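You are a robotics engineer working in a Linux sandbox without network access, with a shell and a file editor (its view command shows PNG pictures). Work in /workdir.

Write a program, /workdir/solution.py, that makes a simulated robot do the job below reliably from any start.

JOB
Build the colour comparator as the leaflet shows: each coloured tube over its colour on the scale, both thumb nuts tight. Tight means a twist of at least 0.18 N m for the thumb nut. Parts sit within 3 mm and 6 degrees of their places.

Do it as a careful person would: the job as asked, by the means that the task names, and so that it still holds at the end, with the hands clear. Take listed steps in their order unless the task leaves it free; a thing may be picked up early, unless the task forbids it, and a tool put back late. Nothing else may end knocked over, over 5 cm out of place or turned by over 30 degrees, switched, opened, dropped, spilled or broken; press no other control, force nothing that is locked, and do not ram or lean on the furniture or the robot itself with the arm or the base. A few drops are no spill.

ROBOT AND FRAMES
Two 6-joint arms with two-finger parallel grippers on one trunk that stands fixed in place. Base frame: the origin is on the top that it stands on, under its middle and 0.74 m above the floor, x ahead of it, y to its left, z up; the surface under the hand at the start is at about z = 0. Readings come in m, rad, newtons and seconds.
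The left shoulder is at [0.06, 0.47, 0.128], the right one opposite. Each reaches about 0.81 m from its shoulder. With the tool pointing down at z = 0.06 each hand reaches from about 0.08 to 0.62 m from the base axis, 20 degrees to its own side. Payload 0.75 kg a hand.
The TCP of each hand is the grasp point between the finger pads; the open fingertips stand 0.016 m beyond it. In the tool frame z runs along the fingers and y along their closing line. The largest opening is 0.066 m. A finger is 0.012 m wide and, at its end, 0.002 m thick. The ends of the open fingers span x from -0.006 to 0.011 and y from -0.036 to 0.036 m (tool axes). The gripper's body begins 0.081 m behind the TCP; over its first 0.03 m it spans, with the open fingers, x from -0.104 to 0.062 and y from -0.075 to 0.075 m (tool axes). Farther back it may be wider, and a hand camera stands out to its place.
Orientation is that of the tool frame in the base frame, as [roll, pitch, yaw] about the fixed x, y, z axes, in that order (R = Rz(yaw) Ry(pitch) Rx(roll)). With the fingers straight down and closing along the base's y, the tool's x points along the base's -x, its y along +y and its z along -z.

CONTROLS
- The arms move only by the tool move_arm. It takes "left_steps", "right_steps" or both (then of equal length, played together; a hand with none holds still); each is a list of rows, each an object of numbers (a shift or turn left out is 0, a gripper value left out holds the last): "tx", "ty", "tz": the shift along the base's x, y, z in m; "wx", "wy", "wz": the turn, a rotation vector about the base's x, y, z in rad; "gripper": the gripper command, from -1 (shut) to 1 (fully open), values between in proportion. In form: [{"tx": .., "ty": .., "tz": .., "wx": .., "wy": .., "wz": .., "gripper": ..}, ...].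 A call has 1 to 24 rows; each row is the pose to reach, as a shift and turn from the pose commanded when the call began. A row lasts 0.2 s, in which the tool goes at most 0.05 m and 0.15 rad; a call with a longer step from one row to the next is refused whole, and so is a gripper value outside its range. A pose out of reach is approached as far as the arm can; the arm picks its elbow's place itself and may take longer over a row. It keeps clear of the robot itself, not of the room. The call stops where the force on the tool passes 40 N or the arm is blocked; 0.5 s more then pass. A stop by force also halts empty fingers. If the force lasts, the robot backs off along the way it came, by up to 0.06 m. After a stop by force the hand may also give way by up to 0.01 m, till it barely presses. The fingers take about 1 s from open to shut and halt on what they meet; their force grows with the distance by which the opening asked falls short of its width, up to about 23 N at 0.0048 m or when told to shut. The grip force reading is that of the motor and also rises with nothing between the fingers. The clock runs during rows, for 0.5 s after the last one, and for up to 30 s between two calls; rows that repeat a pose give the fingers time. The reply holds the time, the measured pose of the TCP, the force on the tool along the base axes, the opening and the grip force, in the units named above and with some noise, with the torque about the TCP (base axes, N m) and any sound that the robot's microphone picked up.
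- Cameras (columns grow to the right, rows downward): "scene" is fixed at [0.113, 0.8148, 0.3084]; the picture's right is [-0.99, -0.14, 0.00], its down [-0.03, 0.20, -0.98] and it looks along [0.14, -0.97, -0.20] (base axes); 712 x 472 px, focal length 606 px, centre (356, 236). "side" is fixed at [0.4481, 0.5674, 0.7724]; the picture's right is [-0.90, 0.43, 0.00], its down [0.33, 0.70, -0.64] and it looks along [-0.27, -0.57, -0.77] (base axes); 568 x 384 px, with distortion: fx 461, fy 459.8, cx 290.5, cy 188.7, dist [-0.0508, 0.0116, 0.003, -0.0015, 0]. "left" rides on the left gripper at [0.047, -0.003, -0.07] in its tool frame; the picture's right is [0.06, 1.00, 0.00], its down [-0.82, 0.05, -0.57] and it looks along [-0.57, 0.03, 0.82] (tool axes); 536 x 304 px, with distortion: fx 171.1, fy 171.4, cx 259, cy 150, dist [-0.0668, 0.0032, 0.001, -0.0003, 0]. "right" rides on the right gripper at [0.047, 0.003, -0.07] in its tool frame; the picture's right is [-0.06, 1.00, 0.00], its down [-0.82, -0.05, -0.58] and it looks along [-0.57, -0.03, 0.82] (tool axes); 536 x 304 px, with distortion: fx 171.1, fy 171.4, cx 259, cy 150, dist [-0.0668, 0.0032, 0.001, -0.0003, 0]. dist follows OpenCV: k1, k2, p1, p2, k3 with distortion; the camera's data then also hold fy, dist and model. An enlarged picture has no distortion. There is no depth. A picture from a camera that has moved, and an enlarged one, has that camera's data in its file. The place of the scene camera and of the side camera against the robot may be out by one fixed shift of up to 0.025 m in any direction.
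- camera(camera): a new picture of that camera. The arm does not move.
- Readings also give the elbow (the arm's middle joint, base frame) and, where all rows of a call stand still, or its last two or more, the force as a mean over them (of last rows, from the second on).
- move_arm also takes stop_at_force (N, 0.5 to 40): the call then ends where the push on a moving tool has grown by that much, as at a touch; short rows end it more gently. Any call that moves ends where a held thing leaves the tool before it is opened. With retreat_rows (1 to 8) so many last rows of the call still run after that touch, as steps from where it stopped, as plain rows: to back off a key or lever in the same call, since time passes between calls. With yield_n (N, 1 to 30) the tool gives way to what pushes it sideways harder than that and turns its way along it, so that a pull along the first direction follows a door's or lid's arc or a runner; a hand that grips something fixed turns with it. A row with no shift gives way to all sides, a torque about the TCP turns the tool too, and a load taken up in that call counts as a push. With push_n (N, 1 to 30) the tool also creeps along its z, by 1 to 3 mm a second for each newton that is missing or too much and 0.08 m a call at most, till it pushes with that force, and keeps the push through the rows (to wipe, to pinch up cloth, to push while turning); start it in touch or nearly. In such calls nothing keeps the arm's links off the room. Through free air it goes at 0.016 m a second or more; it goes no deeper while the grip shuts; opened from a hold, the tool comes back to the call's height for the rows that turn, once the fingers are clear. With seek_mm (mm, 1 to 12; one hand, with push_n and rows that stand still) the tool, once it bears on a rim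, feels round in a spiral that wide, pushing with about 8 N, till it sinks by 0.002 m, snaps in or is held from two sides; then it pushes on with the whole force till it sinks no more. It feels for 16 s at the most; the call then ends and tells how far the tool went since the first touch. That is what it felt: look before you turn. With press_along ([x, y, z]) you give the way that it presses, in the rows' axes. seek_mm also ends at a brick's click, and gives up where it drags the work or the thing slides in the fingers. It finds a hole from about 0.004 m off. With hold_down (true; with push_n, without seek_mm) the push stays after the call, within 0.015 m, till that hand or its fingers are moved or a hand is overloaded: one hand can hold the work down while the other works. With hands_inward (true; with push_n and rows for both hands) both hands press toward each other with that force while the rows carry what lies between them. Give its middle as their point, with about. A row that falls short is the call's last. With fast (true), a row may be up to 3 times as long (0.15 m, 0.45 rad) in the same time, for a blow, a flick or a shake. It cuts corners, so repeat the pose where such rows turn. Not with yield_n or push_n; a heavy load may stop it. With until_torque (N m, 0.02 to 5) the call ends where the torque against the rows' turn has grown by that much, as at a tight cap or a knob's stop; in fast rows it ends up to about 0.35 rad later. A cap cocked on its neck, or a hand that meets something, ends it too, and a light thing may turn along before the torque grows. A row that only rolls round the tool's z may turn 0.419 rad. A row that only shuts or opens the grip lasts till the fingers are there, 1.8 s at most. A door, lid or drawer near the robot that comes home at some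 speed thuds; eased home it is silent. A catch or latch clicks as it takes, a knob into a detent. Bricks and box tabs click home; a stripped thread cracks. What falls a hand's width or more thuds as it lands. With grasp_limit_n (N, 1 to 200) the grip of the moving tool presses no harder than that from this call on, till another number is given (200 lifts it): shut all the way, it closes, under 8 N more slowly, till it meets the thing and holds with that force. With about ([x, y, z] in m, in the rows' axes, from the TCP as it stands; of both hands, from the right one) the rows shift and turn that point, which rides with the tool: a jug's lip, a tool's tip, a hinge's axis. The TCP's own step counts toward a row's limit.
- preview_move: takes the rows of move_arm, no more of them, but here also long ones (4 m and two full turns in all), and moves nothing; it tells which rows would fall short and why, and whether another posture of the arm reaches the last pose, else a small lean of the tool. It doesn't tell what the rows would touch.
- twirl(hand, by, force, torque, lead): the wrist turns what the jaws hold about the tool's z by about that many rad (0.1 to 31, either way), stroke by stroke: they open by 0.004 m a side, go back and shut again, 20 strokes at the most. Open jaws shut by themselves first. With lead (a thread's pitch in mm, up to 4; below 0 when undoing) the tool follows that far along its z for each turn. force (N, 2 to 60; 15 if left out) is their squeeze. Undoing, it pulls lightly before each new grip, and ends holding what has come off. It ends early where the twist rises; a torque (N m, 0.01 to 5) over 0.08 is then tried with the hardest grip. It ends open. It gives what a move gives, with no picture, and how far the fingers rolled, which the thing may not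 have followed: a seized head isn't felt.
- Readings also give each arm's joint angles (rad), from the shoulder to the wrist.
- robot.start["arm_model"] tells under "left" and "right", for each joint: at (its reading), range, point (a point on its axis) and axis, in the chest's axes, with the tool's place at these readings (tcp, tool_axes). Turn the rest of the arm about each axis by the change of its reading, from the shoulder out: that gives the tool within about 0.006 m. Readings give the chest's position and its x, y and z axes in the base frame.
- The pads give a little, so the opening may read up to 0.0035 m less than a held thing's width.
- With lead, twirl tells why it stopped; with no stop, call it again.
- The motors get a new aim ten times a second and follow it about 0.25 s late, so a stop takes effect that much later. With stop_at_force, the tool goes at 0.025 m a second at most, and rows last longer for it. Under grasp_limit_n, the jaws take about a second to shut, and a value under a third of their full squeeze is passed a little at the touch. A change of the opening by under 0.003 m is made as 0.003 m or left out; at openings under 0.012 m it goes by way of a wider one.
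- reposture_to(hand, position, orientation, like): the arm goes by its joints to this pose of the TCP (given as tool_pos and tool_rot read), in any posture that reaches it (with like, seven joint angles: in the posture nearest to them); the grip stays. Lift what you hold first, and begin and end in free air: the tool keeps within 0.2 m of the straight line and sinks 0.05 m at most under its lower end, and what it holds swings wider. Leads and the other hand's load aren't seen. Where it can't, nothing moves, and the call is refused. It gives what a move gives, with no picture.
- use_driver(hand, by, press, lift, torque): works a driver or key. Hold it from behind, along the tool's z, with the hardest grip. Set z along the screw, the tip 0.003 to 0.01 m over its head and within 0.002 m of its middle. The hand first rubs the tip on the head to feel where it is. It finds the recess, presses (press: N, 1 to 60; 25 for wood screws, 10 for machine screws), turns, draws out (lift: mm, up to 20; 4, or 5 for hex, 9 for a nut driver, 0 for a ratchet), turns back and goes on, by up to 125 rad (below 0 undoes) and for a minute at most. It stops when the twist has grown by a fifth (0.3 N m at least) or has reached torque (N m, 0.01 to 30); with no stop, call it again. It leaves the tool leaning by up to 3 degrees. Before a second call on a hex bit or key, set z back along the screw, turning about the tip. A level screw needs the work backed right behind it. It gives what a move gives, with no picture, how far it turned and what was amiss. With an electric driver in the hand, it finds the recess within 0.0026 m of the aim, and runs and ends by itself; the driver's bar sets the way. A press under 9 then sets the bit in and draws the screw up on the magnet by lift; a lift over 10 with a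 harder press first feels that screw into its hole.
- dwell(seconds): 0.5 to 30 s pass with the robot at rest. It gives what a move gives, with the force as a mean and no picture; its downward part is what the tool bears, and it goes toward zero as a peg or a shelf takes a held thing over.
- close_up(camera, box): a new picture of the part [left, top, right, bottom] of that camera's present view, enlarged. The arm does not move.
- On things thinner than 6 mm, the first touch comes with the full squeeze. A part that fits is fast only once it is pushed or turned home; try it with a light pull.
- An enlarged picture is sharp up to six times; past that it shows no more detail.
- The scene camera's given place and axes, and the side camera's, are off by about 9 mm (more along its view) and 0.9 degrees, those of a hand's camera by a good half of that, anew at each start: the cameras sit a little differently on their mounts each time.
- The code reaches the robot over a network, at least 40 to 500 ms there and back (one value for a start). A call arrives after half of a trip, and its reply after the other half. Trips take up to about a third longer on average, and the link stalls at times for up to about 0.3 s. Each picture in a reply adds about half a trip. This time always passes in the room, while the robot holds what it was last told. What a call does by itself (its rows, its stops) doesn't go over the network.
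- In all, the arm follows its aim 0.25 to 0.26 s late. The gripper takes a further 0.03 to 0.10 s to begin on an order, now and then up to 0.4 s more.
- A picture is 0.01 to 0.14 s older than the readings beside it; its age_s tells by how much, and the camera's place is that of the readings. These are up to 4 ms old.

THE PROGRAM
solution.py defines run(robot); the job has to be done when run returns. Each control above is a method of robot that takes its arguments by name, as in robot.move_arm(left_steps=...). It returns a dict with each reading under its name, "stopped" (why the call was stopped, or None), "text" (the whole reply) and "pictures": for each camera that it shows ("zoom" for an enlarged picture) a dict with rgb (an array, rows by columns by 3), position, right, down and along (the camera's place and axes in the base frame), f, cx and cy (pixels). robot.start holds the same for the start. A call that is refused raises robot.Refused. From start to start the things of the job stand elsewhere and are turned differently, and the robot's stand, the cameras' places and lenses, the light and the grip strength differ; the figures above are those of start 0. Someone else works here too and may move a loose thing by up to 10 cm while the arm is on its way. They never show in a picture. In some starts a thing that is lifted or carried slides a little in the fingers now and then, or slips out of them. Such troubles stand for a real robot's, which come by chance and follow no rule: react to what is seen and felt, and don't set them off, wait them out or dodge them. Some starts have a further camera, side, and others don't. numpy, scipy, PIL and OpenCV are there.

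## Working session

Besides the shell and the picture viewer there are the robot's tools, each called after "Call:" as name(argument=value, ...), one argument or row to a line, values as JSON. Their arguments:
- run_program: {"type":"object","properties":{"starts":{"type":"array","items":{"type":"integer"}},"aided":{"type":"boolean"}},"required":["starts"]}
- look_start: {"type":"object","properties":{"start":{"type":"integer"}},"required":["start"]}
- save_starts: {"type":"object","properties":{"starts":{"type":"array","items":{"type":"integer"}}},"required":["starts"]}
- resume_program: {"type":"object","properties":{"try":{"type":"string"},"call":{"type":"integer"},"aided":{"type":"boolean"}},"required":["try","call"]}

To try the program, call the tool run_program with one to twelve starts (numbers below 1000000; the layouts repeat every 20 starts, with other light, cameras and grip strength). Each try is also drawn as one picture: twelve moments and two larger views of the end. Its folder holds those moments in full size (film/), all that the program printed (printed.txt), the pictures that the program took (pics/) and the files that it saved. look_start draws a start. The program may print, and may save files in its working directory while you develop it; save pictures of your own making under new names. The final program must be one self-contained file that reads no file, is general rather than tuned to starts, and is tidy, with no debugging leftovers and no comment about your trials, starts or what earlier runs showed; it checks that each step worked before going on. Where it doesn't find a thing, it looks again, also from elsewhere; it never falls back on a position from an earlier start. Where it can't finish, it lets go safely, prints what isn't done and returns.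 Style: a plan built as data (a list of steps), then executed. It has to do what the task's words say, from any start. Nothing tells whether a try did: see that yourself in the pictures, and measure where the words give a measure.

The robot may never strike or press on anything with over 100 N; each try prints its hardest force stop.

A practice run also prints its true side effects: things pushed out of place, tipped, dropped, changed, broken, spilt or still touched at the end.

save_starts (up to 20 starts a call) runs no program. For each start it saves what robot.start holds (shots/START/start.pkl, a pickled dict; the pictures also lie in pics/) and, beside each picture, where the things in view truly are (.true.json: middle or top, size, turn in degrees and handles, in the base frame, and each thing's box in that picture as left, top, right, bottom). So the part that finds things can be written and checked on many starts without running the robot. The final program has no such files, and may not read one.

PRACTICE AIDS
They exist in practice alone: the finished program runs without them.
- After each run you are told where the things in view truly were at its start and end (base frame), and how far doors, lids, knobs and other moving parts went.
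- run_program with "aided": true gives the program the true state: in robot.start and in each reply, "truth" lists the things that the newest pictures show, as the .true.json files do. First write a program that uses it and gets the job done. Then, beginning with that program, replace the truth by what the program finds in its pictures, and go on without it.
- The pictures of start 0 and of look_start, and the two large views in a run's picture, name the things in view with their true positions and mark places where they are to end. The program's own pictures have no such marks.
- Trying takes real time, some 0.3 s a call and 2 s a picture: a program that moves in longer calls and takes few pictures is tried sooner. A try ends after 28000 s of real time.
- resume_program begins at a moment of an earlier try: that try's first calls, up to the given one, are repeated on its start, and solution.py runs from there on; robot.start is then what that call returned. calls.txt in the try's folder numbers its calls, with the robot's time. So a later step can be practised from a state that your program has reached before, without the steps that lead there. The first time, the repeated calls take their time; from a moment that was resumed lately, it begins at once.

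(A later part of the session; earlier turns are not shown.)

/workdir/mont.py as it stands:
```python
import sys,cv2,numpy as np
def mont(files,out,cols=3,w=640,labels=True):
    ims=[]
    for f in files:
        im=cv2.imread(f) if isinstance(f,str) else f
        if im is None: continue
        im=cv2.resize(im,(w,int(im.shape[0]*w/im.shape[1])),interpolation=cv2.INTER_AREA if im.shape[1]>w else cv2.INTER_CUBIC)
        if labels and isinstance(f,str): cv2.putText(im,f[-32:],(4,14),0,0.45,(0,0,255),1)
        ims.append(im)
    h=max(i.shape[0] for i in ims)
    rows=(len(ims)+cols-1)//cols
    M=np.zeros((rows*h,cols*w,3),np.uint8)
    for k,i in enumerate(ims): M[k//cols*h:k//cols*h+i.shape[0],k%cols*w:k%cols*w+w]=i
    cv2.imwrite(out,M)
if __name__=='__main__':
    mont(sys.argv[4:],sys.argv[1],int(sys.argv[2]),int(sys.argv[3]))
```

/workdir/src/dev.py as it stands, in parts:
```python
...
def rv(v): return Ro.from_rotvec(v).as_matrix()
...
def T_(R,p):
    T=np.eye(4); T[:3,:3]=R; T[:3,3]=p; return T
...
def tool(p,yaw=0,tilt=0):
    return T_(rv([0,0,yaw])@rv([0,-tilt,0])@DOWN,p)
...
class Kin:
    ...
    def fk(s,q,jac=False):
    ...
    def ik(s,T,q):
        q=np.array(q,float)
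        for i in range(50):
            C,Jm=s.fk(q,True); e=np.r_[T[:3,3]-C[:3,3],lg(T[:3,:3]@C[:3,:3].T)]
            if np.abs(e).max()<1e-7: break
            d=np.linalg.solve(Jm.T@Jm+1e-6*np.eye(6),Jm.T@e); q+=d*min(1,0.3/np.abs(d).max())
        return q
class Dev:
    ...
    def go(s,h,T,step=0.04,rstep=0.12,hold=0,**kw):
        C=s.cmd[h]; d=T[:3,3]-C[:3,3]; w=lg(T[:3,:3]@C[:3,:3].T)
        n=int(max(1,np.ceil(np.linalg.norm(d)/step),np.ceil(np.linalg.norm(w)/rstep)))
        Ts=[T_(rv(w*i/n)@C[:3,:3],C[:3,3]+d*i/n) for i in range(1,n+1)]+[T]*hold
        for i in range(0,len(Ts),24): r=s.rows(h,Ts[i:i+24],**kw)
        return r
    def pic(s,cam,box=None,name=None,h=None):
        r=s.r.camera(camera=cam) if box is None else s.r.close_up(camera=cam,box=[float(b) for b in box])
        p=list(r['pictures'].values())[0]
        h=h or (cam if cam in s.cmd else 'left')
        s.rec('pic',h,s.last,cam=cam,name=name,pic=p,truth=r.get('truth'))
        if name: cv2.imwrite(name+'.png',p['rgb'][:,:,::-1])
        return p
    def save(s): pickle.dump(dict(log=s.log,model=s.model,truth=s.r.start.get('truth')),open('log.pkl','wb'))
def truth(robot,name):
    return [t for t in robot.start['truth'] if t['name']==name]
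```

```bash
cd /workdir; cat > an2.py <<'E'
import sys; sys.path.insert(0,'src'); from dev import *
np.set_printoptions(precision=1,suppress=True,linewidth=200)
L=pickle.load(open(sys.argv[1]+'/log.pkl','rb'))
K={h:Kin(L['model'][h],np.array([0,0,.128])) for h in('left','right')}
for e in L['log']:
    h=e['h']; r=e['r']; q=np.array(r[h+'_joint angles'])[J]
    T=T_(Ro.from_euler('xyz',r[h+'_tool_rot']).as_matrix(),r[h+'_tool_pos'])
    q2=K[h].ik(T,q); qc=K[h].ik(e['cmd'],q); _,Jm=K[h].fk(q2,True)
    tau=Jm.T@np.r_[r[h+'_ft_force'],r[h+'_moment']]
    t=e['tag']
    if h=='right' and isinstance(t,tuple) and t[0] in(2,4) and 0.03<t[1]<0.06: continue
    if h=='left' and isinstance(t,tuple) and t[1] not in (0.07,-0.06): continue
    print(h[0],(t[0],round(t[1],3)) if isinstance(t,tuple) else t,'q-qc',(q2-qc)*1e3,'tau',(tau*100).round().astype(int))
E
python3 an2.py runs/006_start4
```

```text
r rep q-qc [-1.7 27.7  2.  -0.1  1.4 -5.5] tau [   6   -7 -274   -3 -187   -3]
r (0, 0.06) q-qc [-4.3 24.8  6.   3.   1.  -4.1] tau [ -27  -51 -259  -16 -151    3]
r (0, 0.065) q-qc [-6.3 25.7  4.7  3.6  0.4 -1.1] tau [   3   43 -144   -2 -136    1]
r (0, 0.07) q-qc [-5.8 24.8  5.3  3.6  0.8 -0.6] tau [ -47   66  -89  -26 -102    2]
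r (0, 0.072) q-qc [-6.3 24.4  5.8  3.6  0.6 -1.1] tau [ -54   26 -148  -34 -128    0]
r (0, 0.074) q-qc [-6.  24.7  4.4  3.6  1.7 -0.8] tau [   3   77  -91   -8 -113   -1]
r (0, 0.07) q-qc [-1.6 24.4  4.5  3.6  2.  -0.4] tau [ 13  73 -48   0 -82   1]
r (0, 0.066) q-qc [-0.5 23.1  6.   4.6  0.1 -3.3] tau [ 26  86 -33   7 -83   1]
r (0, 0.062) q-qc [ 3.3 23.2  5.5 -3.3  0.3  2.5] tau [  2  57 -35   6 -52   1]
r (0, 0.058) q-qc [ 0.9 23.7  4.5 -1.8  1.8 -3.8] tau [   6  -19 -175   -4 -110    1]
r (0, 0.054) q-qc [ 2.7 22.2  6.8 -0.7 -0.7 -3.1] tau [   6  -11 -192   -3 -121   -2]
r (0, 0.05) q-qc [ 3.  22.9  5.8 -1.4 -3.2 -2.7] tau [-22  24 -97 -18 -84   3]
r (0, 0.046) q-qc [ 6.  23.8  4.  -0.7  0.5 -0.8] tau [ -5  36  27   6 -21   3]
r (0, 0.042) q-qc [ 4.  23.2  4.1 -0.7  1.  -1.8] tau [-10  12 -50   6 -49   2]
r (0, 0.038) q-qc [ 4.3 22.5  5.5 -0.6  0.4  0.5] tau [-23  89  37  -3 -40  -2]
r (0, 0.034) q-qc [ 1.2 21.6  6.9  0.4 -2.   0.5] tau [  40  -11 -220   11 -140   -4]
r (0, 0.03) q-qc [ 0.7 22.1  6.   0.3 -1.5 -3. ] tau [  -3    1 -206   -7 -150    3]
r (0, 0.026) q-qc [ 3.4 21.8  6.   0.4 -1.2  1.7] tau [ 18  53 -64  20 -99   0]
r (0, 0) q-qc [ 4.2 20.8  6.7  0.4 -0.9  2.4] tau [ -27   61  -94   -9 -110   -3]
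r (0, -0.06) q-qc [-0.4 21.8  5.4 -0.6  1.1  1. ] tau [ 18  92  -6  14 -74  -2]
r (0, -0.06) q-qc [-0.4 21.8  5.1 -0.6  1.4  1. ] tau [  6  38 -68   4 -91   0]
r (0, -0.04) q-qc [-0.1 21.7  5.8 -0.6  0.7  0.3] tau [-21   7 -56 -15 -52  -1]
r (0, -0.02) q-qc [-0.3 21.3  5.4 -0.6  1.6  2.1] tau [ -9  40  12  -5 -24  -2]
r (0, 0) q-qc [ 0.1 19.9  6.7 -0.5  1.7  3.5] tau [ 15  40  15  12 -24  -1]
r (1, 0.06) q-qc [-0.1  4.4  6.2  0.2  1.3  2.3] tau [  8 -17  77  -2  87   0]
r (1, 0.065) q-qc [-0.1  2.4  5.2  0.2 -0.8  2.4] tau [-25 -77 -21 -10  46   2]
r (1, 0.07) q-qc [ 0.2  6.   6.2 -0.4  0.8  4.3] tau [ 16  18 127   3  67  -3]
r (1, 0.072) q-qc [ 0.2  4.   6.5 -0.4  0.5  4.3] tau [ 17 -52  17   8  52  -1]
r (1, 0.074) q-qc [ 0.2  2.1  7.1 -0.4 -0.2  4.3] tau [-46 -10  46 -18  51  -1]
r (1, 0.07) q-qc [ 0.2  6.1  7.4 -0.4 -0.5  4.3] tau [  3 -35  98   4  80   0]
r (1, 0.066) q-qc [-0.1 11.2  5.9  0.3  2.6  3.8] tau [-15 -32  56  -7  44   1]
r (1, 0.062) q-qc [ 0.4 14.4  7.  -0.4 -0.4  4.5] tau [24 31  3 17 -7  1]
r (1, 0.058) q-qc [ 0.4 18.4  7.  -0.4 -0.4  4.5] tau [  -6   -4 -117    1  -88    0]
r (1, 0.054) q-qc [ 0.1 23.   6.   0.6  4.1  4. ] tau [-26  72  43 -21  -4   0]
r (1, 0.05) q-qc [ 0.4 26.3  6.4  1.7  0.4  2.4] tau [  41   50 -197   28 -159    4]
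r (1, 0.046) q-qc [ 0.4 30.3  6.1  1.7  0.7  2.4] tau [-29 140  50  -7 -58   4]
r (1, 0.042) q-qc [-0.3 34.4  4.3  2.8  4.2  1.6] tau [  6 170  84   6 -52   2]
r (1, 0.038) q-qc [-0.4 27.8  4.3  2.3 -1.7  2.1] tau [  10   -6 -258   13 -174   -1]
r (1, 0.034) q-qc [-0.7 30.9  4.9  2.8 -2.3  1.8] tau [  -3   58 -135    4 -146   -3]
r (1, 0.03) q-qc [ 0.1 28.9  5.2  1.4 -2.   2.8] tau [   8   20 -177    8 -146   -3]
r (1, 0.026) q-qc [-0.3 26.8  6.3  1.7 -1.5  2.5] tau [ -14   63 -195   -6 -184   -3]
r (1, 0) q-qc [-0.5 26.7  8.5  2.8  1.   0.8] tau [  -5   59 -138    1 -132   -4]
r (1, -0.06) q-qc [-0.3 29.6  9.4  0.3 -2.9  1.2] tau [ -35   78  -65  -11 -106   -2]
r (1, -0.06) q-qc [-0.3 29.6  8.7  0.3 -2.2  1.2] tau [ -28  125  -49   -7 -118    1]
r (1, -0.04) q-qc [-0.1  8.7  9.6  0.3 -2.2  1.4] tau [-20  44 150  -7  71   2]
r (1, -0.02) q-qc [ 0.2  5.7  8.1 -0.1 -1.5  1.8] tau [-14  -5 122 -10 105  -1]
r (1, 0) q-qc [ 0.2  1.   7.3 -0.3 -2.   1.8] tau [ -7 -37  -5   0  34   1]
r (2, 0.06) q-qc [-0.4  5.4 -0.  -0.4 -4.3  0.4] tau [ 34 -88 -74  12  -1  -1]
r (2, 0.065) q-qc [-0.9  6.5  0.7 -0.6 -3.2 -0.4] tau [  12 -111 -120    5  -31    3]
r (2, 0.07) q-qc [-1.   7.3  0.3 -0.7 -2.7 -0.6] tau [-20 -52 -55 -11 -15   2]
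r (2, 0.072) q-qc [-1.3  7.2  6.2 -0.4 -3.2 -1.1] tau [  35  -88 -134   14  -39   -2]
r (2, 0.074) q-qc [-0.4  6.7  7.9 -0.8 -5.6 -0.3] tau [  20  -58 -118    9  -33   -2]
r (2, 0.07) q-qc [-0.6  7.7 11.4 -0.1 -3.3 -0.6] tau [ -3  23 168   3  90   1]
r (2, 0.066) q-qc [-0.7 11.1  6.7 -0.1  1.9 -0.7] tau [-23  27 197  -8 112   2]
r (2, 0.062) q-qc [-0.4 11.2 10.7 -0.8 -0.9 -0.3] tau [-15   4  33  -6  22  -3]
r (2, 0.03) q-qc [-0.4 12.4 14.3  3.3  2.  -0.7] tau [ 1 58 71 -9 43 -1]
r (2, 0.026) q-qc [-1.4 11.2 18.6  3.2 -3.  -2.7] tau [ 17  48 -27  11 -31  -2]
r (2, 0) q-qc [-1.1 10.7 19.2  1.4 -5.1 -1.7] tau [ 19  75 157   9  63  -1]
r (2, -0.06) q-qc [-0.1 10.4 20.4  0.6 -5.   0.1] tau [-20  99 175  -4  67  -1]
r (2, -0.06) q-qc [ 0.5 10.6 15.6 -0.9 -3.6 -0.5] tau [-18  93 197  -3  85  -1]
r (2, -0.04) q-qc [-0.  10.9  5.9  0.5 -2.9 -1.8] tau [ 11 -15 -71   5 -65  -2]
r (2, -0.02) q-qc [ 0.1 10.5  8.   0.3 -4.8 -1.5] tau [  12  -91 -192    5  -81    2]
r (2, 0) q-qc [ 0.4 11.   8.1 -0.5 -4.7 -1.2] tau [  27  -58 -190   12 -109   -2]
r (3, 0.06) q-qc [ 0.7 11.5  8.  -6.7 -3.3 -0.2] tau [ 29 -25 -97  10 -49  -1]
r (3, 0.065) q-qc [ 0.8 10.5  9.5 -6.2 -5.3  0.1] tau [ -19  -86 -188  -11  -86   -3]
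r (3, 0.07) q-qc [ 2.7 10.2 10.1 -8.6 -4.1  2. ] tau [ -6   4   0 -16 -12  -1]
r (3, 0.072) q-qc [ 2.  10.  11.  -5.7 -5.2  1.5] tau [ -13  -45 -108   -8  -51    1]
r (3, 0.074) q-qc [ 2.3 11.3  8.9 -5.1 -3.   1.9] tau [ -12  -38 -155   -6  -89    3]
r (3, 0.07) q-qc [ 2.2 11.   9.6 -1.1 -3.4  1.8] tau [  13  -39 -179    9 -104    0]
r (3, 0.066) q-qc [ 0.3 10.7 11.1  2.8 -4.2 -2.2] tau [   8  -11 -101   -1  -62    1]
r (3, 0.062) q-qc [-0.6  9.9 11.7  3.7 -4.7 -3.2] tau [-27 -19 -66  -6 -41  -4]
r (3, 0.058) q-qc [ 0.2 10.3 10.8  0.6 -4.1 -0.6] tau [-12 -37 -70   3 -31  -1]
r (3, 0.054) q-qc [-0.1 10.3 10.9  4.6 -4.  -2.9] tau [ 23 -11 -26  19 -32   1]
r (3, 0.05) q-qc [ 0.6 11.3  9.9  2.2 -3.2 -2.4] tau [ 19  15  -5  16 -32   3]
r (3, 0.046) q-qc [-0.6 10.6 10.7  3.1 -4.  -3.6] tau [ -6  34  17  -2 -22  -2]
r (3, 0.042) q-qc [ 0.2 10.4 10.6  2.7 -4.  -2.9] tau [ 26 -36 -71  21 -35   0]
r (3, 0.038) q-qc [-0.2 10.2 10.7  2.5 -2.9 -3.4] tau [12 31 88 13 31  2]
r (3, 0.034) q-qc [-0.4 10.4 10.1  6.5 -2.5 -3.5] tau [20 56 93 16 18  1]
r (3, 0.03) q-qc [-0.5 10.1 10.8  6.1 -3.3 -1.8] tau [ -4  77 135   2  39  -3]
r (3, 0.026) q-qc [ 0.8  9.9 11.   3.2 -1.4 -0.6] tau [ 14  80 212   8  92  -1]
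r (3, 0) q-qc [-0.5 10.1  9.3  6.7  0.5 -2.1] tau [-6  9 -8  4 -2 -1]
r (3, -0.06) q-qc [ 0.1 10.2  9.8  4.8 -0.2 -3.1] tau [-68  23 114 -22  72   1]
r (3, -0.06) q-qc [-0.   9.9  9.9  3.9 -0.5 -3.2] tau [-30  52  59  -8  11   2]
r (3, -0.04) q-qc [ 0.4  9.6  9.9 -0.3 -1.1 -3. ] tau [38 -9 33 14 24 -2]
r (3, -0.02) q-qc [ 0.9 10.1  9.3 -4.7  0.3 -2.7] tau [ 15 -16  27   0  27   0]
r (3, 0) q-qc [-0.1  9.7  9.2 -5.9  0.4 -3.8] tau [ -4   2  11 -10   5  -1]
r (4, 0.06) q-qc [-0.6  9.7  9.8 -2.4 -7.8 -3.3] tau [ 7 16 66  6 21  2]
r (4, 0.065) q-qc [ 0.4 10.5  8.5 -4.4 -8.9 -2.5] tau [-20 -29 -69 -12 -51  -5]
r (4, 0.07) q-qc [-0.  10.9  7.8  0.7 -4.7 -3.1] tau [-29 -27 -48 -19 -39   3]
r (4, 0.072) q-qc [-0.1 10.6  8.2  0.6 -6.8 -4.2] tau [ 32 -32 -73  11 -55   3]
r (4, 0.074) q-qc [-0.3  9.5 10.3 -0.  -6.6 -3.6] tau [  9  11  16   8 -17   0]
r (4, 0.07) q-qc [-0.4  8.7 11.3 -0.  -2.9 -3.6] tau [  3  70 121  -1  31   0]
r (4, 0.066) q-qc [-0.5  9.2 10.3 -0.1  1.6 -3.7] tau [ 16 -44 -36  15  21  -1]
r (4, 0.062) q-qc [-0.5  9.2 10.3 -0.1  5.6 -3.7] tau [  4  57 179   4 110  -2]
r (4, 0.03) q-qc [ 1.1 11.9  5.1 -0.5  8.2  0.1] tau [-3 52 83 -9 57  0]
r (4, 0.026) q-qc [ 0.5 10.4  6.7  1.1  9.5 -0.5] tau [-22  27 114 -14  85   4]
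r (4, 0) q-qc [ 1.2 10.7  6.9 -0.3  6.2 -0.5] tau [-27   4  23  -7  32   0]
r (4, -0.06) q-qc [ 1.2 11.   6.7 -1.7 10.3 -0.6] tau [  5  58 174   5 121  -3]
r (4, -0.06) q-qc [ 1.3 11.3  6.  -2.1  9.3 -0.5] tau [-10  76 192   3 123  -2]
r (4, -0.04) q-qc [ 0.7 11.   6.3 -0.9 -8.8 -1.2] tau [ 43  -2 -47  25 -53  -1]
r (4, -0.02) q-qc [ 1.2 10.9  5.7  0.1 -6.6 -0.4] tau [ -19   -5 -100   -7  -94    2]
r (4, 0) q-qc [ 1.4 11.3  8.9 -2.2 -6.9 -0.2] tau [ 13 -19 -86   6 -73   0]
r (5, 0.06) q-qc [ 1.3 11.5  8.7 -0.5 -4.1 -1.2] tau [ 38  19 -69  24 -74  -3]
r (5, 0.065) q-qc [ 1.7 11.2  9.1 -2.7 -4.2 -3.8] tau [ 18  35 -68  15 -83  -5]
r (5, 0.07) q-qc [ 1.3  9.4 11.5  0.  -5.7 -6.2] tau [-12  -3 -15 -10 -24   0]
r (5, 0.072) q-qc [ 1.3  9.4 11.2  0.  -5.4 -8.2] tau [-27  25 -11 -18 -32  -1]
r (5, 0.074) q-qc [  1.3   9.4  11.2   0.   -5.4 -10.2] tau [ 20  21  -2   2 -23  -2]
r (5, 0.07) q-qc [ 1.1  9.1 11.6  0.  -5.5 -6.3] tau [  1   5 -20  -9 -26   0]
r (5, 0.066) q-qc [ 1.1  9.1 11.3  0.  -5.2 -2.3] tau [ 11  45  13   1 -29  -2]
r (5, 0.062) q-qc [ 0.8  9.  11.5  0.  -5.2  1.3] tau [10 66 83 -1 11  0]
r (5, 0.058) q-qc [ 1.7 10.   9.8 -3.7 -1.9  3.2] tau [ -7  86 157  -5  52  -1]
r (5, 0.054) q-qc [ 1.8  9.4  9.9 -1.  -2.3  7.3] tau [  4  66 180  -6  81   0]
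r (5, 0.05) q-qc [ 1.3  9.3  9.7  2.5 -2.4  1.9] tau [ 21  54 175   3  82   3]
r (5, 0.046) q-qc [ 1.1  9.5  9.1  2.5 -2.   5.6] tau [ 3 35 95 -6 47  1]
r (5, 0.042) q-qc [ 2.3  9.1  9.4 -2.9 -2.4  5.9] tau [ -2 -26  29   5  29  -2]
r (5, 0.038) q-qc [ 2.2 10.   8.2 -0.5 -0.6  0.7] tau [12 31 95  0 47 -1]
r (5, 0.034) q-qc [ 2.1  9.7  8.2  0.  -1.3  4.6] tau [12 -5 75 -1 54 -1]
r (5, 0.03) q-qc [ 2.1 10.1  7.2  0.5 -3.9  1.7] tau [ -24  -77 -165   -7  -64   -1]
r (5, 0.026) q-qc [ 2.   9.8  8.   0.5 -4.3  5.5] tau [  33  -50 -141   20  -57    0]
r (5, 0) q-qc [ 1.5 10.8  6.6  0.6  1.   3. ] tau [  6  64 192   5  90   0]
r (5, -0.06) q-qc [ 1.2 11.1  6.9  0.3 -2.5  1.5] tau [  -6  -66 -173    2  -77   -1]
r (5, -0.06) q-qc [ 1.1 10.8  7.3  0.3 -2.6 -0.6] tau [ -26  -44 -140  -13  -65   -1]
r (5, -0.04) q-qc [ 2.   9.6  8.7  0.5  0.8 -5.7] tau [ -4  62 217  -1 112   0]
r (5, -0.02) q-qc [ 1.9  9.4  8.9  0.4 -2.   2.2] tau [ -2 -21 -48  -1  -6  -4]
r (5, 0) q-qc [ 1.1 10.4  7.8  1.2 -2.8 -2.6] tau [-26 -44 -87  -9 -21  -1]
r dwell q-qc [ 1.1 10.4  8.2  1.2 -3.2 -2.6] tau [-62  -2 -33 -26  -6   2]
r dwell q-qc [ 1.9  9.7  9.5 -0.5 -4.8 -1.8] tau [ 15  -2 -46   6 -19  -2]
r dwell q-qc [ 1.9  9.7  9.5 -0.5 -4.8 -1.8] tau [ 29   3 -40  18 -19   0]
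l rep q-qc [ 1.6 18.8 -0.5 -1.1  2.  -4.1] tau [  -6  -19 -236   -8 -127    2]
l (0, 0.07) q-qc [-5.1 12.6  7.7  2.3 -2.3  3.1] tau [-36  37 -32 -31 -55   1]
l (0, -0.06) q-qc [ 2.3 11.9  8.4  1.2 -0.3 -0.3] tau [ 15  34 -47  11 -33  -1]
l (1, 0.07) q-qc [-0.3 -0.4  8.4  1.  -1.5  1.8] tau [ -1 -75 -47  -4  25  -1]
l (1, -0.06) q-qc [ 1.5 22.   9.5  2.  -2.4  2.8] tau [-36  84   7 -17 -57  -1]
l (2, 0.07) q-qc [ 0.1  4.6 -0.2  0.4 -2.3  2.5] tau [  29  -88 -119   17  -35    0]
l (2, -0.06) q-qc [-1.1  6.2 16.6  1.7  4.1  2.2] tau [  8  49 195  13 100   0]
l (3, 0.07) q-qc [ 1.3  6.3  2.3 -3.1  1.4  2.7] tau [ 44 -23 -73  27 -16   1]
l (3, -0.06) q-qc [-1.7  6.2  3.8  2.3  1.4  0.3] tau [ -3 -21 -31   2 -21   2]
l (4, 0.07) q-qc [ 2.2  5.5  5.1 -3.1 -1.1  0.4] tau [ -2 -26 -79  -8 -49  -2]
l (4, -0.06) q-qc [ 1.4  6.   5.3  0.5 10.4  1.4] tau [-32  23  94 -20  69  -4]
l (5, 0.07) q-qc [ 2.   7.8  4.1 -0.6  4.1 -0.4] tau [ 0 -8 95 -2 60 -2]
l (5, -0.06) q-qc [1.2 7.9 4.4 0.2 4.2 5.6] tau [32 10 64 27 28  1]
l dwell q-qc [ 1.9  9.5  2.4 -0.6  5.6 -1.7] tau [  6 -10  83   0  53  -4]
l dwell q-qc [ 2.2  9.7  2.2 -0.6  5.6 -1.5] tau [-16 -10  27 -11  33   2]
l dwell q-qc [ 2.2  9.7  2.6 -0.6  5.3 -1.5] tau [  2  -8 -49  -3 -20   3]
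```

```bash
cd /workdir; cat >> src/dev.py <<'E'
def proj(p,X):
    X=np.atleast_2d(X)-p['position']; z=X@p['along']; x=X@p['right']/z; y=X@p['down']/z
    if 'dist' in p:
        k1,k2,p1,p2,k3=p['dist']; r2=x*x+y*y; g=1+k1*r2+k2*r2**2+k3*r2**3
        x,y=x*g+2*p1*x*y+p2*(r2+2*x*x),y*g+p1*(r2+2*y*y)+2*p2*x*y
    return np.c_[p['f']*x+p['cx'],p.get('fy',p['f'])*y+p['cy']]
def zbox(p,X,z):
    u=proj(p,X)[0]; H,W=p['rgb'].shape[:2]; w,h=W/z/2,H/z/2
    u=np.clip(u,[w,h],[W-w,H-h]); return [u[0]-w,u[1]-h,u[0]+w,u[1]+h]
def frame(t):
    return T_(rv([0,0,np.radians(t['yaw'])]),[t['centre'][0],t['centre'][1],0])
def ap(T,X): return np.asarray(X,float)@T[:3,:3].T+T[:3,3]
E
cat > src/e3.py <<'E'
def run(robot):
    d=Dev(robot)
    try:
        B=frame(truth(robot,'comparator block')[0]); A=frame(truth(robot,'top bar')[0]); yb=np.arctan2(B[1,0],B[0,0])
        d.go('left',tool([0.1,0.28,0.3]))
        h='right'; n=0
        def shoot(Xs,z):
            nonlocal n
            p=d.pic(h,None,'F%d'%n)
            for k,X in enumerate(Xs): d.pic(h,zbox(p,X,z),'Z%d_%d'%(n,k))
            n+=1
        for x,y,z,yaw in [(0.10,0.0,0.15,-90),(0.10,0.04,0.14,-90),(0.10,0.09,0.12,-90),(0.0,0.04,0.14,-90),(0.0,0.04,0.14,-45),(0.16,0.01,0.15,-180),(0.08,0.015,0.15,-180),(0.08,0.015,0.15,-135)]:
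            ya=(yb+np.radians(yaw)+np.pi)%(2*np.pi)-np.pi
            T=tool(ap(B,[x,y,z]),ya if ya>0 else ya+2*np.pi)
            if n==0:
                d.go(h,tool([0.3,-0.2,0.2],np.pi/2))
            d.go(h,T); shoot([ap(B,[0.115,0.015,0.05]),ap(B,[-0.115 if x==0 else 0.05,0.015,0.05])],4)
        d.go(h,tool([0.3,-0.2,0.2],np.pi/2))
        d.go(h,tool([0.3,-0.2,0.2],0))
        for x,y,z,yaw in [(0.1,-0.04,0.12,-90),(0.0,0.0,0.13,-90),(0,0.03,0.13,0),(0,0.09,0.12,90)]:
            T=tool(ap(A,[x,y,z]),np.radians(yaw)); d.go(h,T)
            shoot([ap(A,[0.09,0.02,0.02]),ap(A,[-0.09,0.02,0.02])],3)
        d.go(h,tool([0.4,-0.4,0.25],0))
        p=d.pic('scene',None,'S')
        for k,X in enumerate([ap(B,[-0.15,0,0.05]),ap(B,[-0.13,0,0.1]),ap(B,[0.13,0,0.08]),[0.385,-0.221,0.008],ap(A,[0.1,0,0.02]),[0.356,0.183,0.04],[0.402,0.12,0.08]]):
            d.pic('scene',zbox(p,X,6),'S%d'%k)
    finally: d.save()
E
cat src/dev.py src/e3.py > solution.py
```

```text
(no output)
```

Call:
run_program(
  starts=[4],
  aided=true,
)

```text
start 4: the program ran to its end; ended at 57 s after 61 calls; force stops 0; side effects: none; picture: runs/007_start4/film.png
truly, at the start (base frame, m): comparator block middle [0.222, -0.105, 0.057], turned -81.0 degrees; red standard tube middle [0.356, 0.183, 0.04], turned -104.0 degrees; orange standard tube middle [0.309, 0.245, 0.04], turned -104.0 degrees; yellow standard tube middle [0.414, 0.169, 0.04], turned -104.0 degrees; green standard tube middle [0.286, 0.148, 0.04], turned -104.0 degrees; teal standard tube middle [0.344, 0.134, 0.04], turned -104.0 degrees; blue standard tube middle [0.298, 0.197, 0.04], turned -104.0 degrees; purple standard tube middle [0.368, 0.231, 0.04], turned -104.0 degrees;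 long sample cell middle [0.426, 0.217, 0.064], turned -104.0 degrees; long sample cell middle [0.402, 0.12, 0.064], turned -104.0 degrees; milky screen middle [0.38, -0.343, 0.029], turned 180.0 degrees; top bar middle [0.38, -0.295, 0.018], turned 180.0 degrees; thumb nut middle [0.385, -0.221, 0.008], turned -113.0 degrees; thumb nut middle [0.16, -0.342, 0.008], turned -84.0 degrees; tube block middle [0.356, 0.183, 0.014], turned -104.0 degrees; parts rest middle [0.38, -0.318, 0.01], turned 180.0 degrees
truly, at the end (base frame, m): comparator block middle [0.222, -0.105, 0.057], turned -81.0 degrees; red standard tube middle [0.356, 0.183, 0.04], turned -104.0 degrees; orange standard tube middle [0.309, 0.245, 0.04], turned -104.0 degrees; yellow standard tube middle [0.414, 0.169, 0.04], turned -104.0 degrees; green standard tube middle [0.286, 0.148, 0.04], turned -104.0 degrees; teal standard tube middle [0.344, 0.134, 0.04], turned -104.0 degrees; blue standard tube middle [0.298, 0.197, 0.04], turned -104.0 degrees; purple standard tube middle [0.368, 0.231, 0.04], turned -104.0 degrees; long sample cell middle [0.426, 0.217, 0.064], turned -104.0 degrees; long sample cell middle [0.402, 0.12, 0.064], turned -104.0 degrees; milky screen middle [0.38, -0.343, 0.029], turned 180.0 degrees; top bar middle [0.38, -0.295, 0.018], turned 180.0 degrees; thumb nut middle [0.385, -0.221, 0.008], turned -113.0 degrees; thumb nut middle [0.16, -0.342, 0.008], turned -84.0 degrees; parts rest middle [0.38, -0.318, 0.01], turned 180.0 degrees; tube block middle [0.356, 0.183, 0.014], turned -104.0 degrees
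```

```bash
cd /workdir/runs/007_start4; python3 ../../mont.py ../../v/a.png 3 600 F0.png Z0_0.png Z0_1.png F2.png Z2_0.png Z2_1.png F3.png Z3_0.png Z3_1.png F5.png Z5_0.png Z5_1.png; python3 ../../mont.py ../../v/b.png 3 600 F8.png Z8_0.png Z9_1.png F10.png Z10_0.png Z11_0.png S0.png S1.png S3.png S4.png S5.png S6.png
```

```text
(no output)
```

View /workdir/v/a.png

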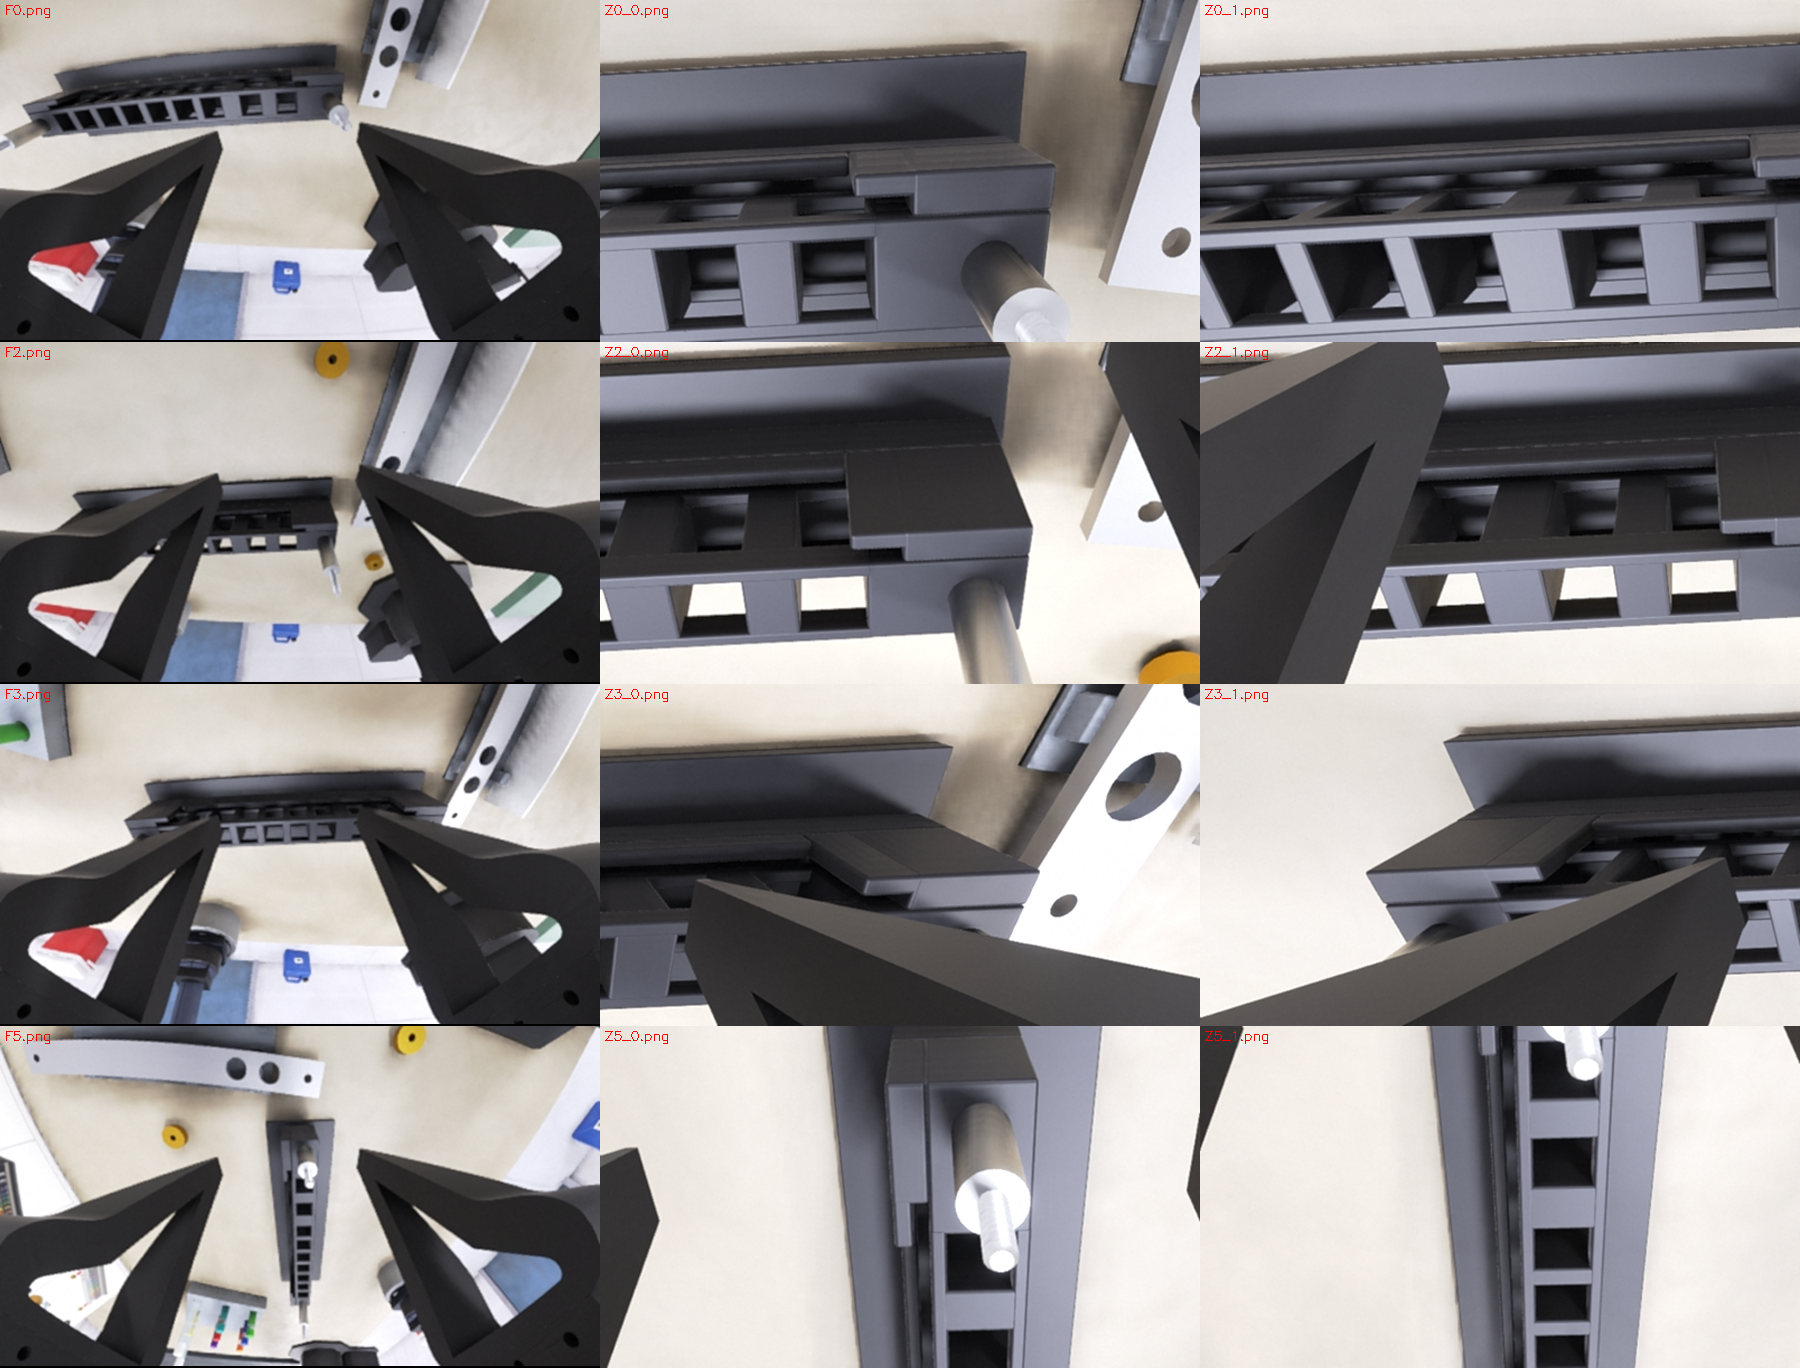

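View /workdir/v/b.png

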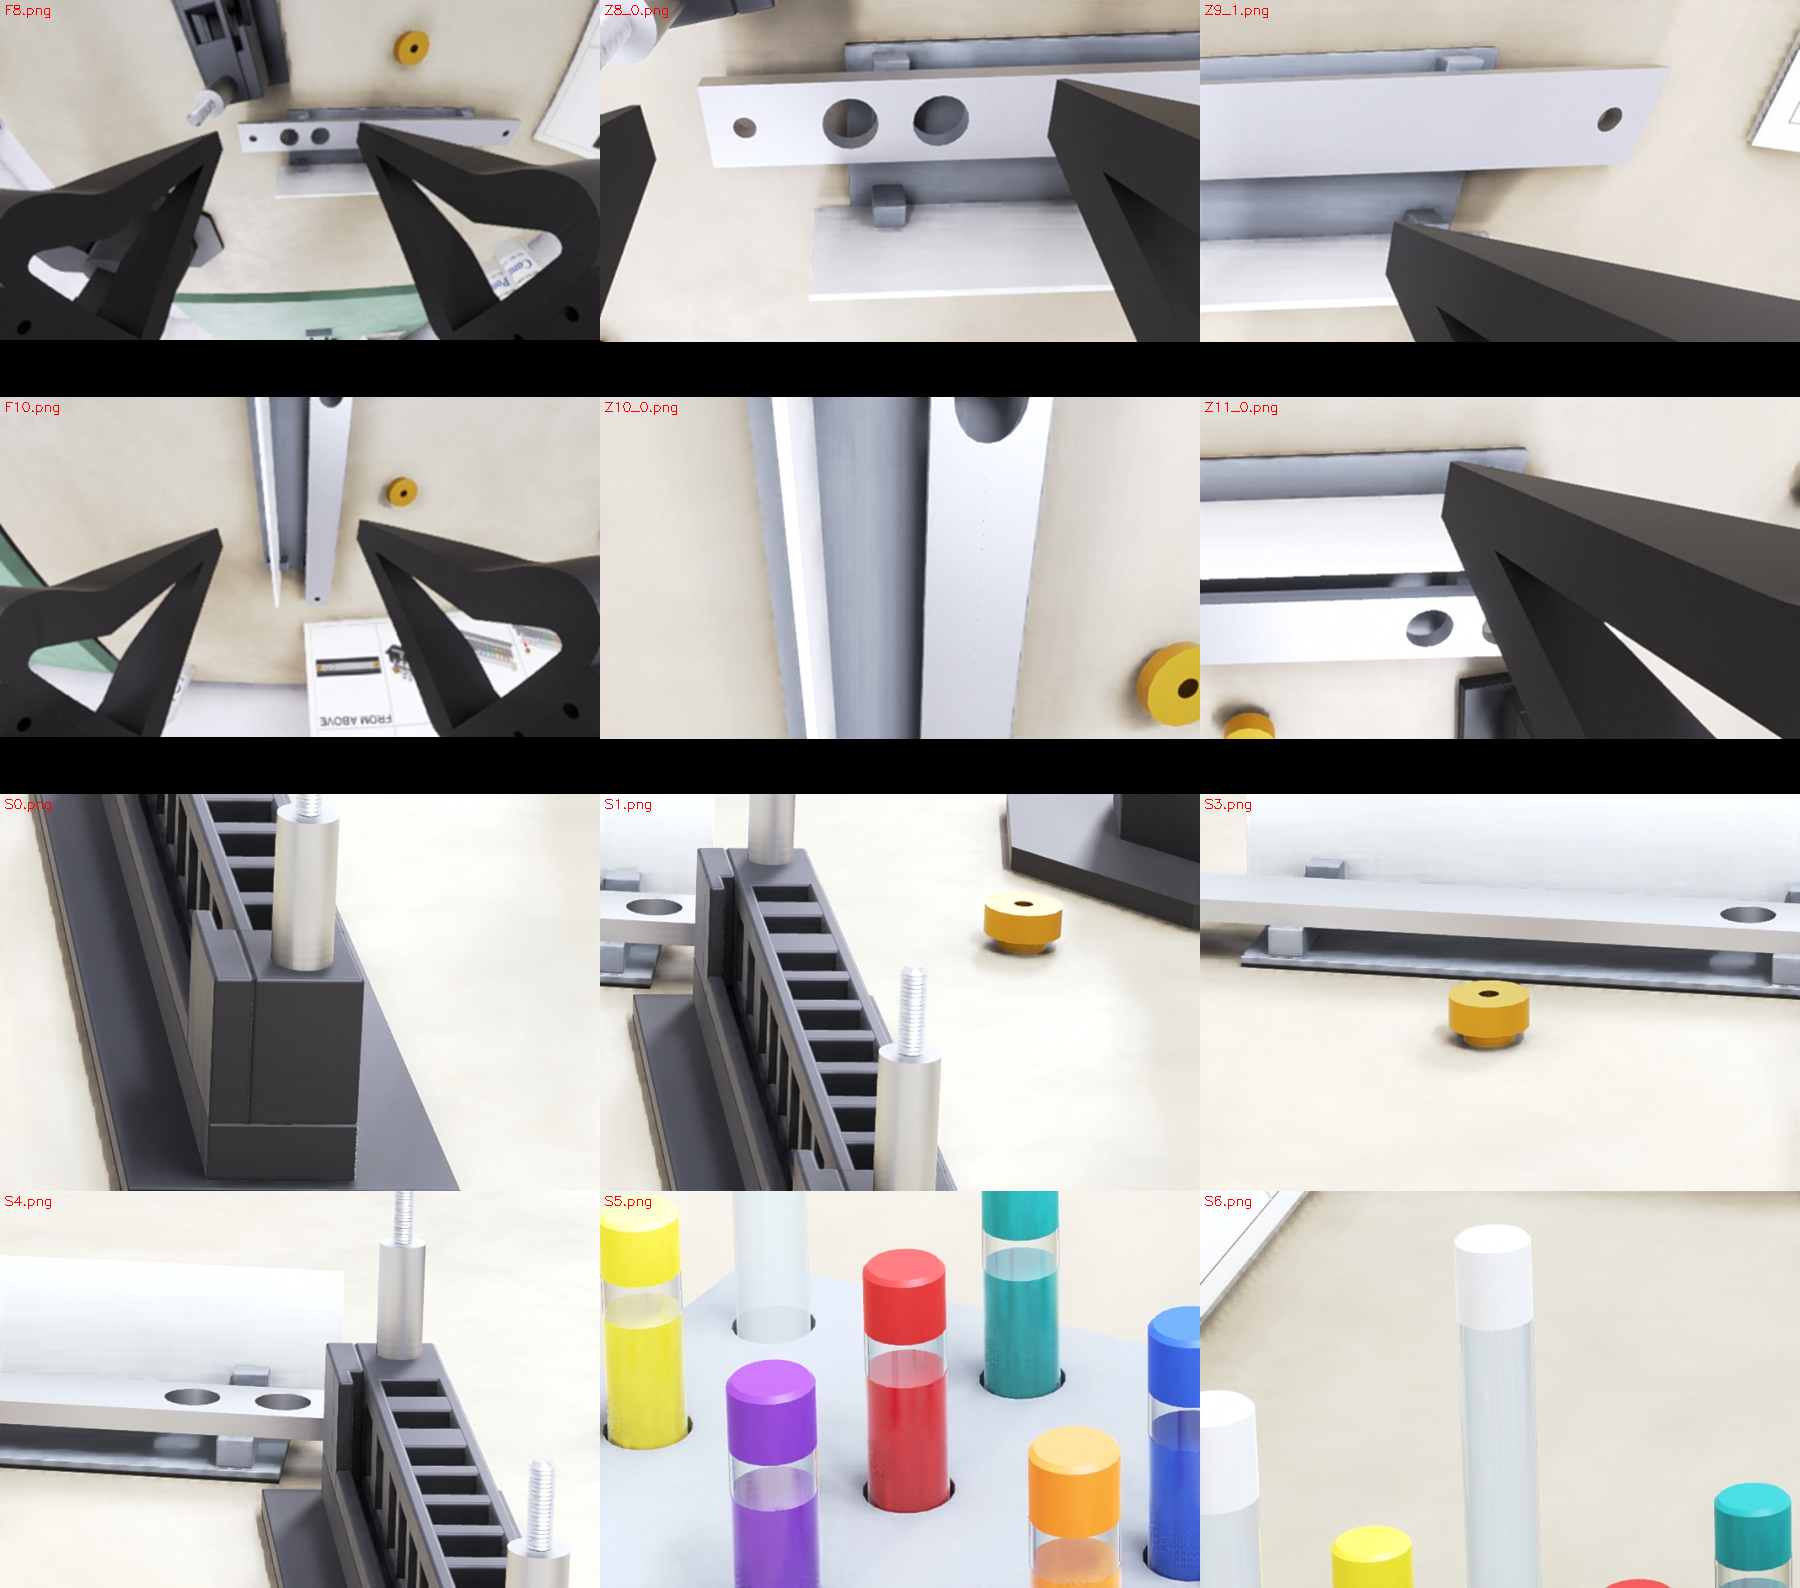

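```bash
cd /workdir; cat > grid.py <<'E'
import sys,cv2,numpy as np
def grid(im,k=2,step=50):
    im=cv2.resize(im,None,fx=k,fy=k,interpolation=cv2.INTER_CUBIC)
    for x in range(0,im.shape[1]//k,step):
        for y in range(0,im.shape[0]//k,step):
            cv2.drawMarker(im,(x*k,y*k),(0,0,255),cv2.MARKER_CROSS,7,1)
        cv2.putText(im,str(x),(x*k+2,12),0,0.4,(0,0,255),1)
    for y in range(0,im.shape[0]//k,step): cv2.putText(im,str(y),(2,y*k-2),0,0.4,(0,0,255),1)
    return im
if __name__=='__main__':
    ims=[grid((255*(cv2.imread(f)/255.)**0.7).astype(np.uint8),int(sys.argv[2])) for f in sys.argv[3:]]
    w=max(i.shape[1] for i in ims)
    cv2.imwrite(sys.argv[1],np.vstack([np.pad(i,((0,0),(0,w-i.shape[1]),(0,0))) for i in ims]))
E
python3 grid.py v/a.png 3 runs/005_start4/R0.png runs/007_start4/F0.png
```

```text
(no output)
```

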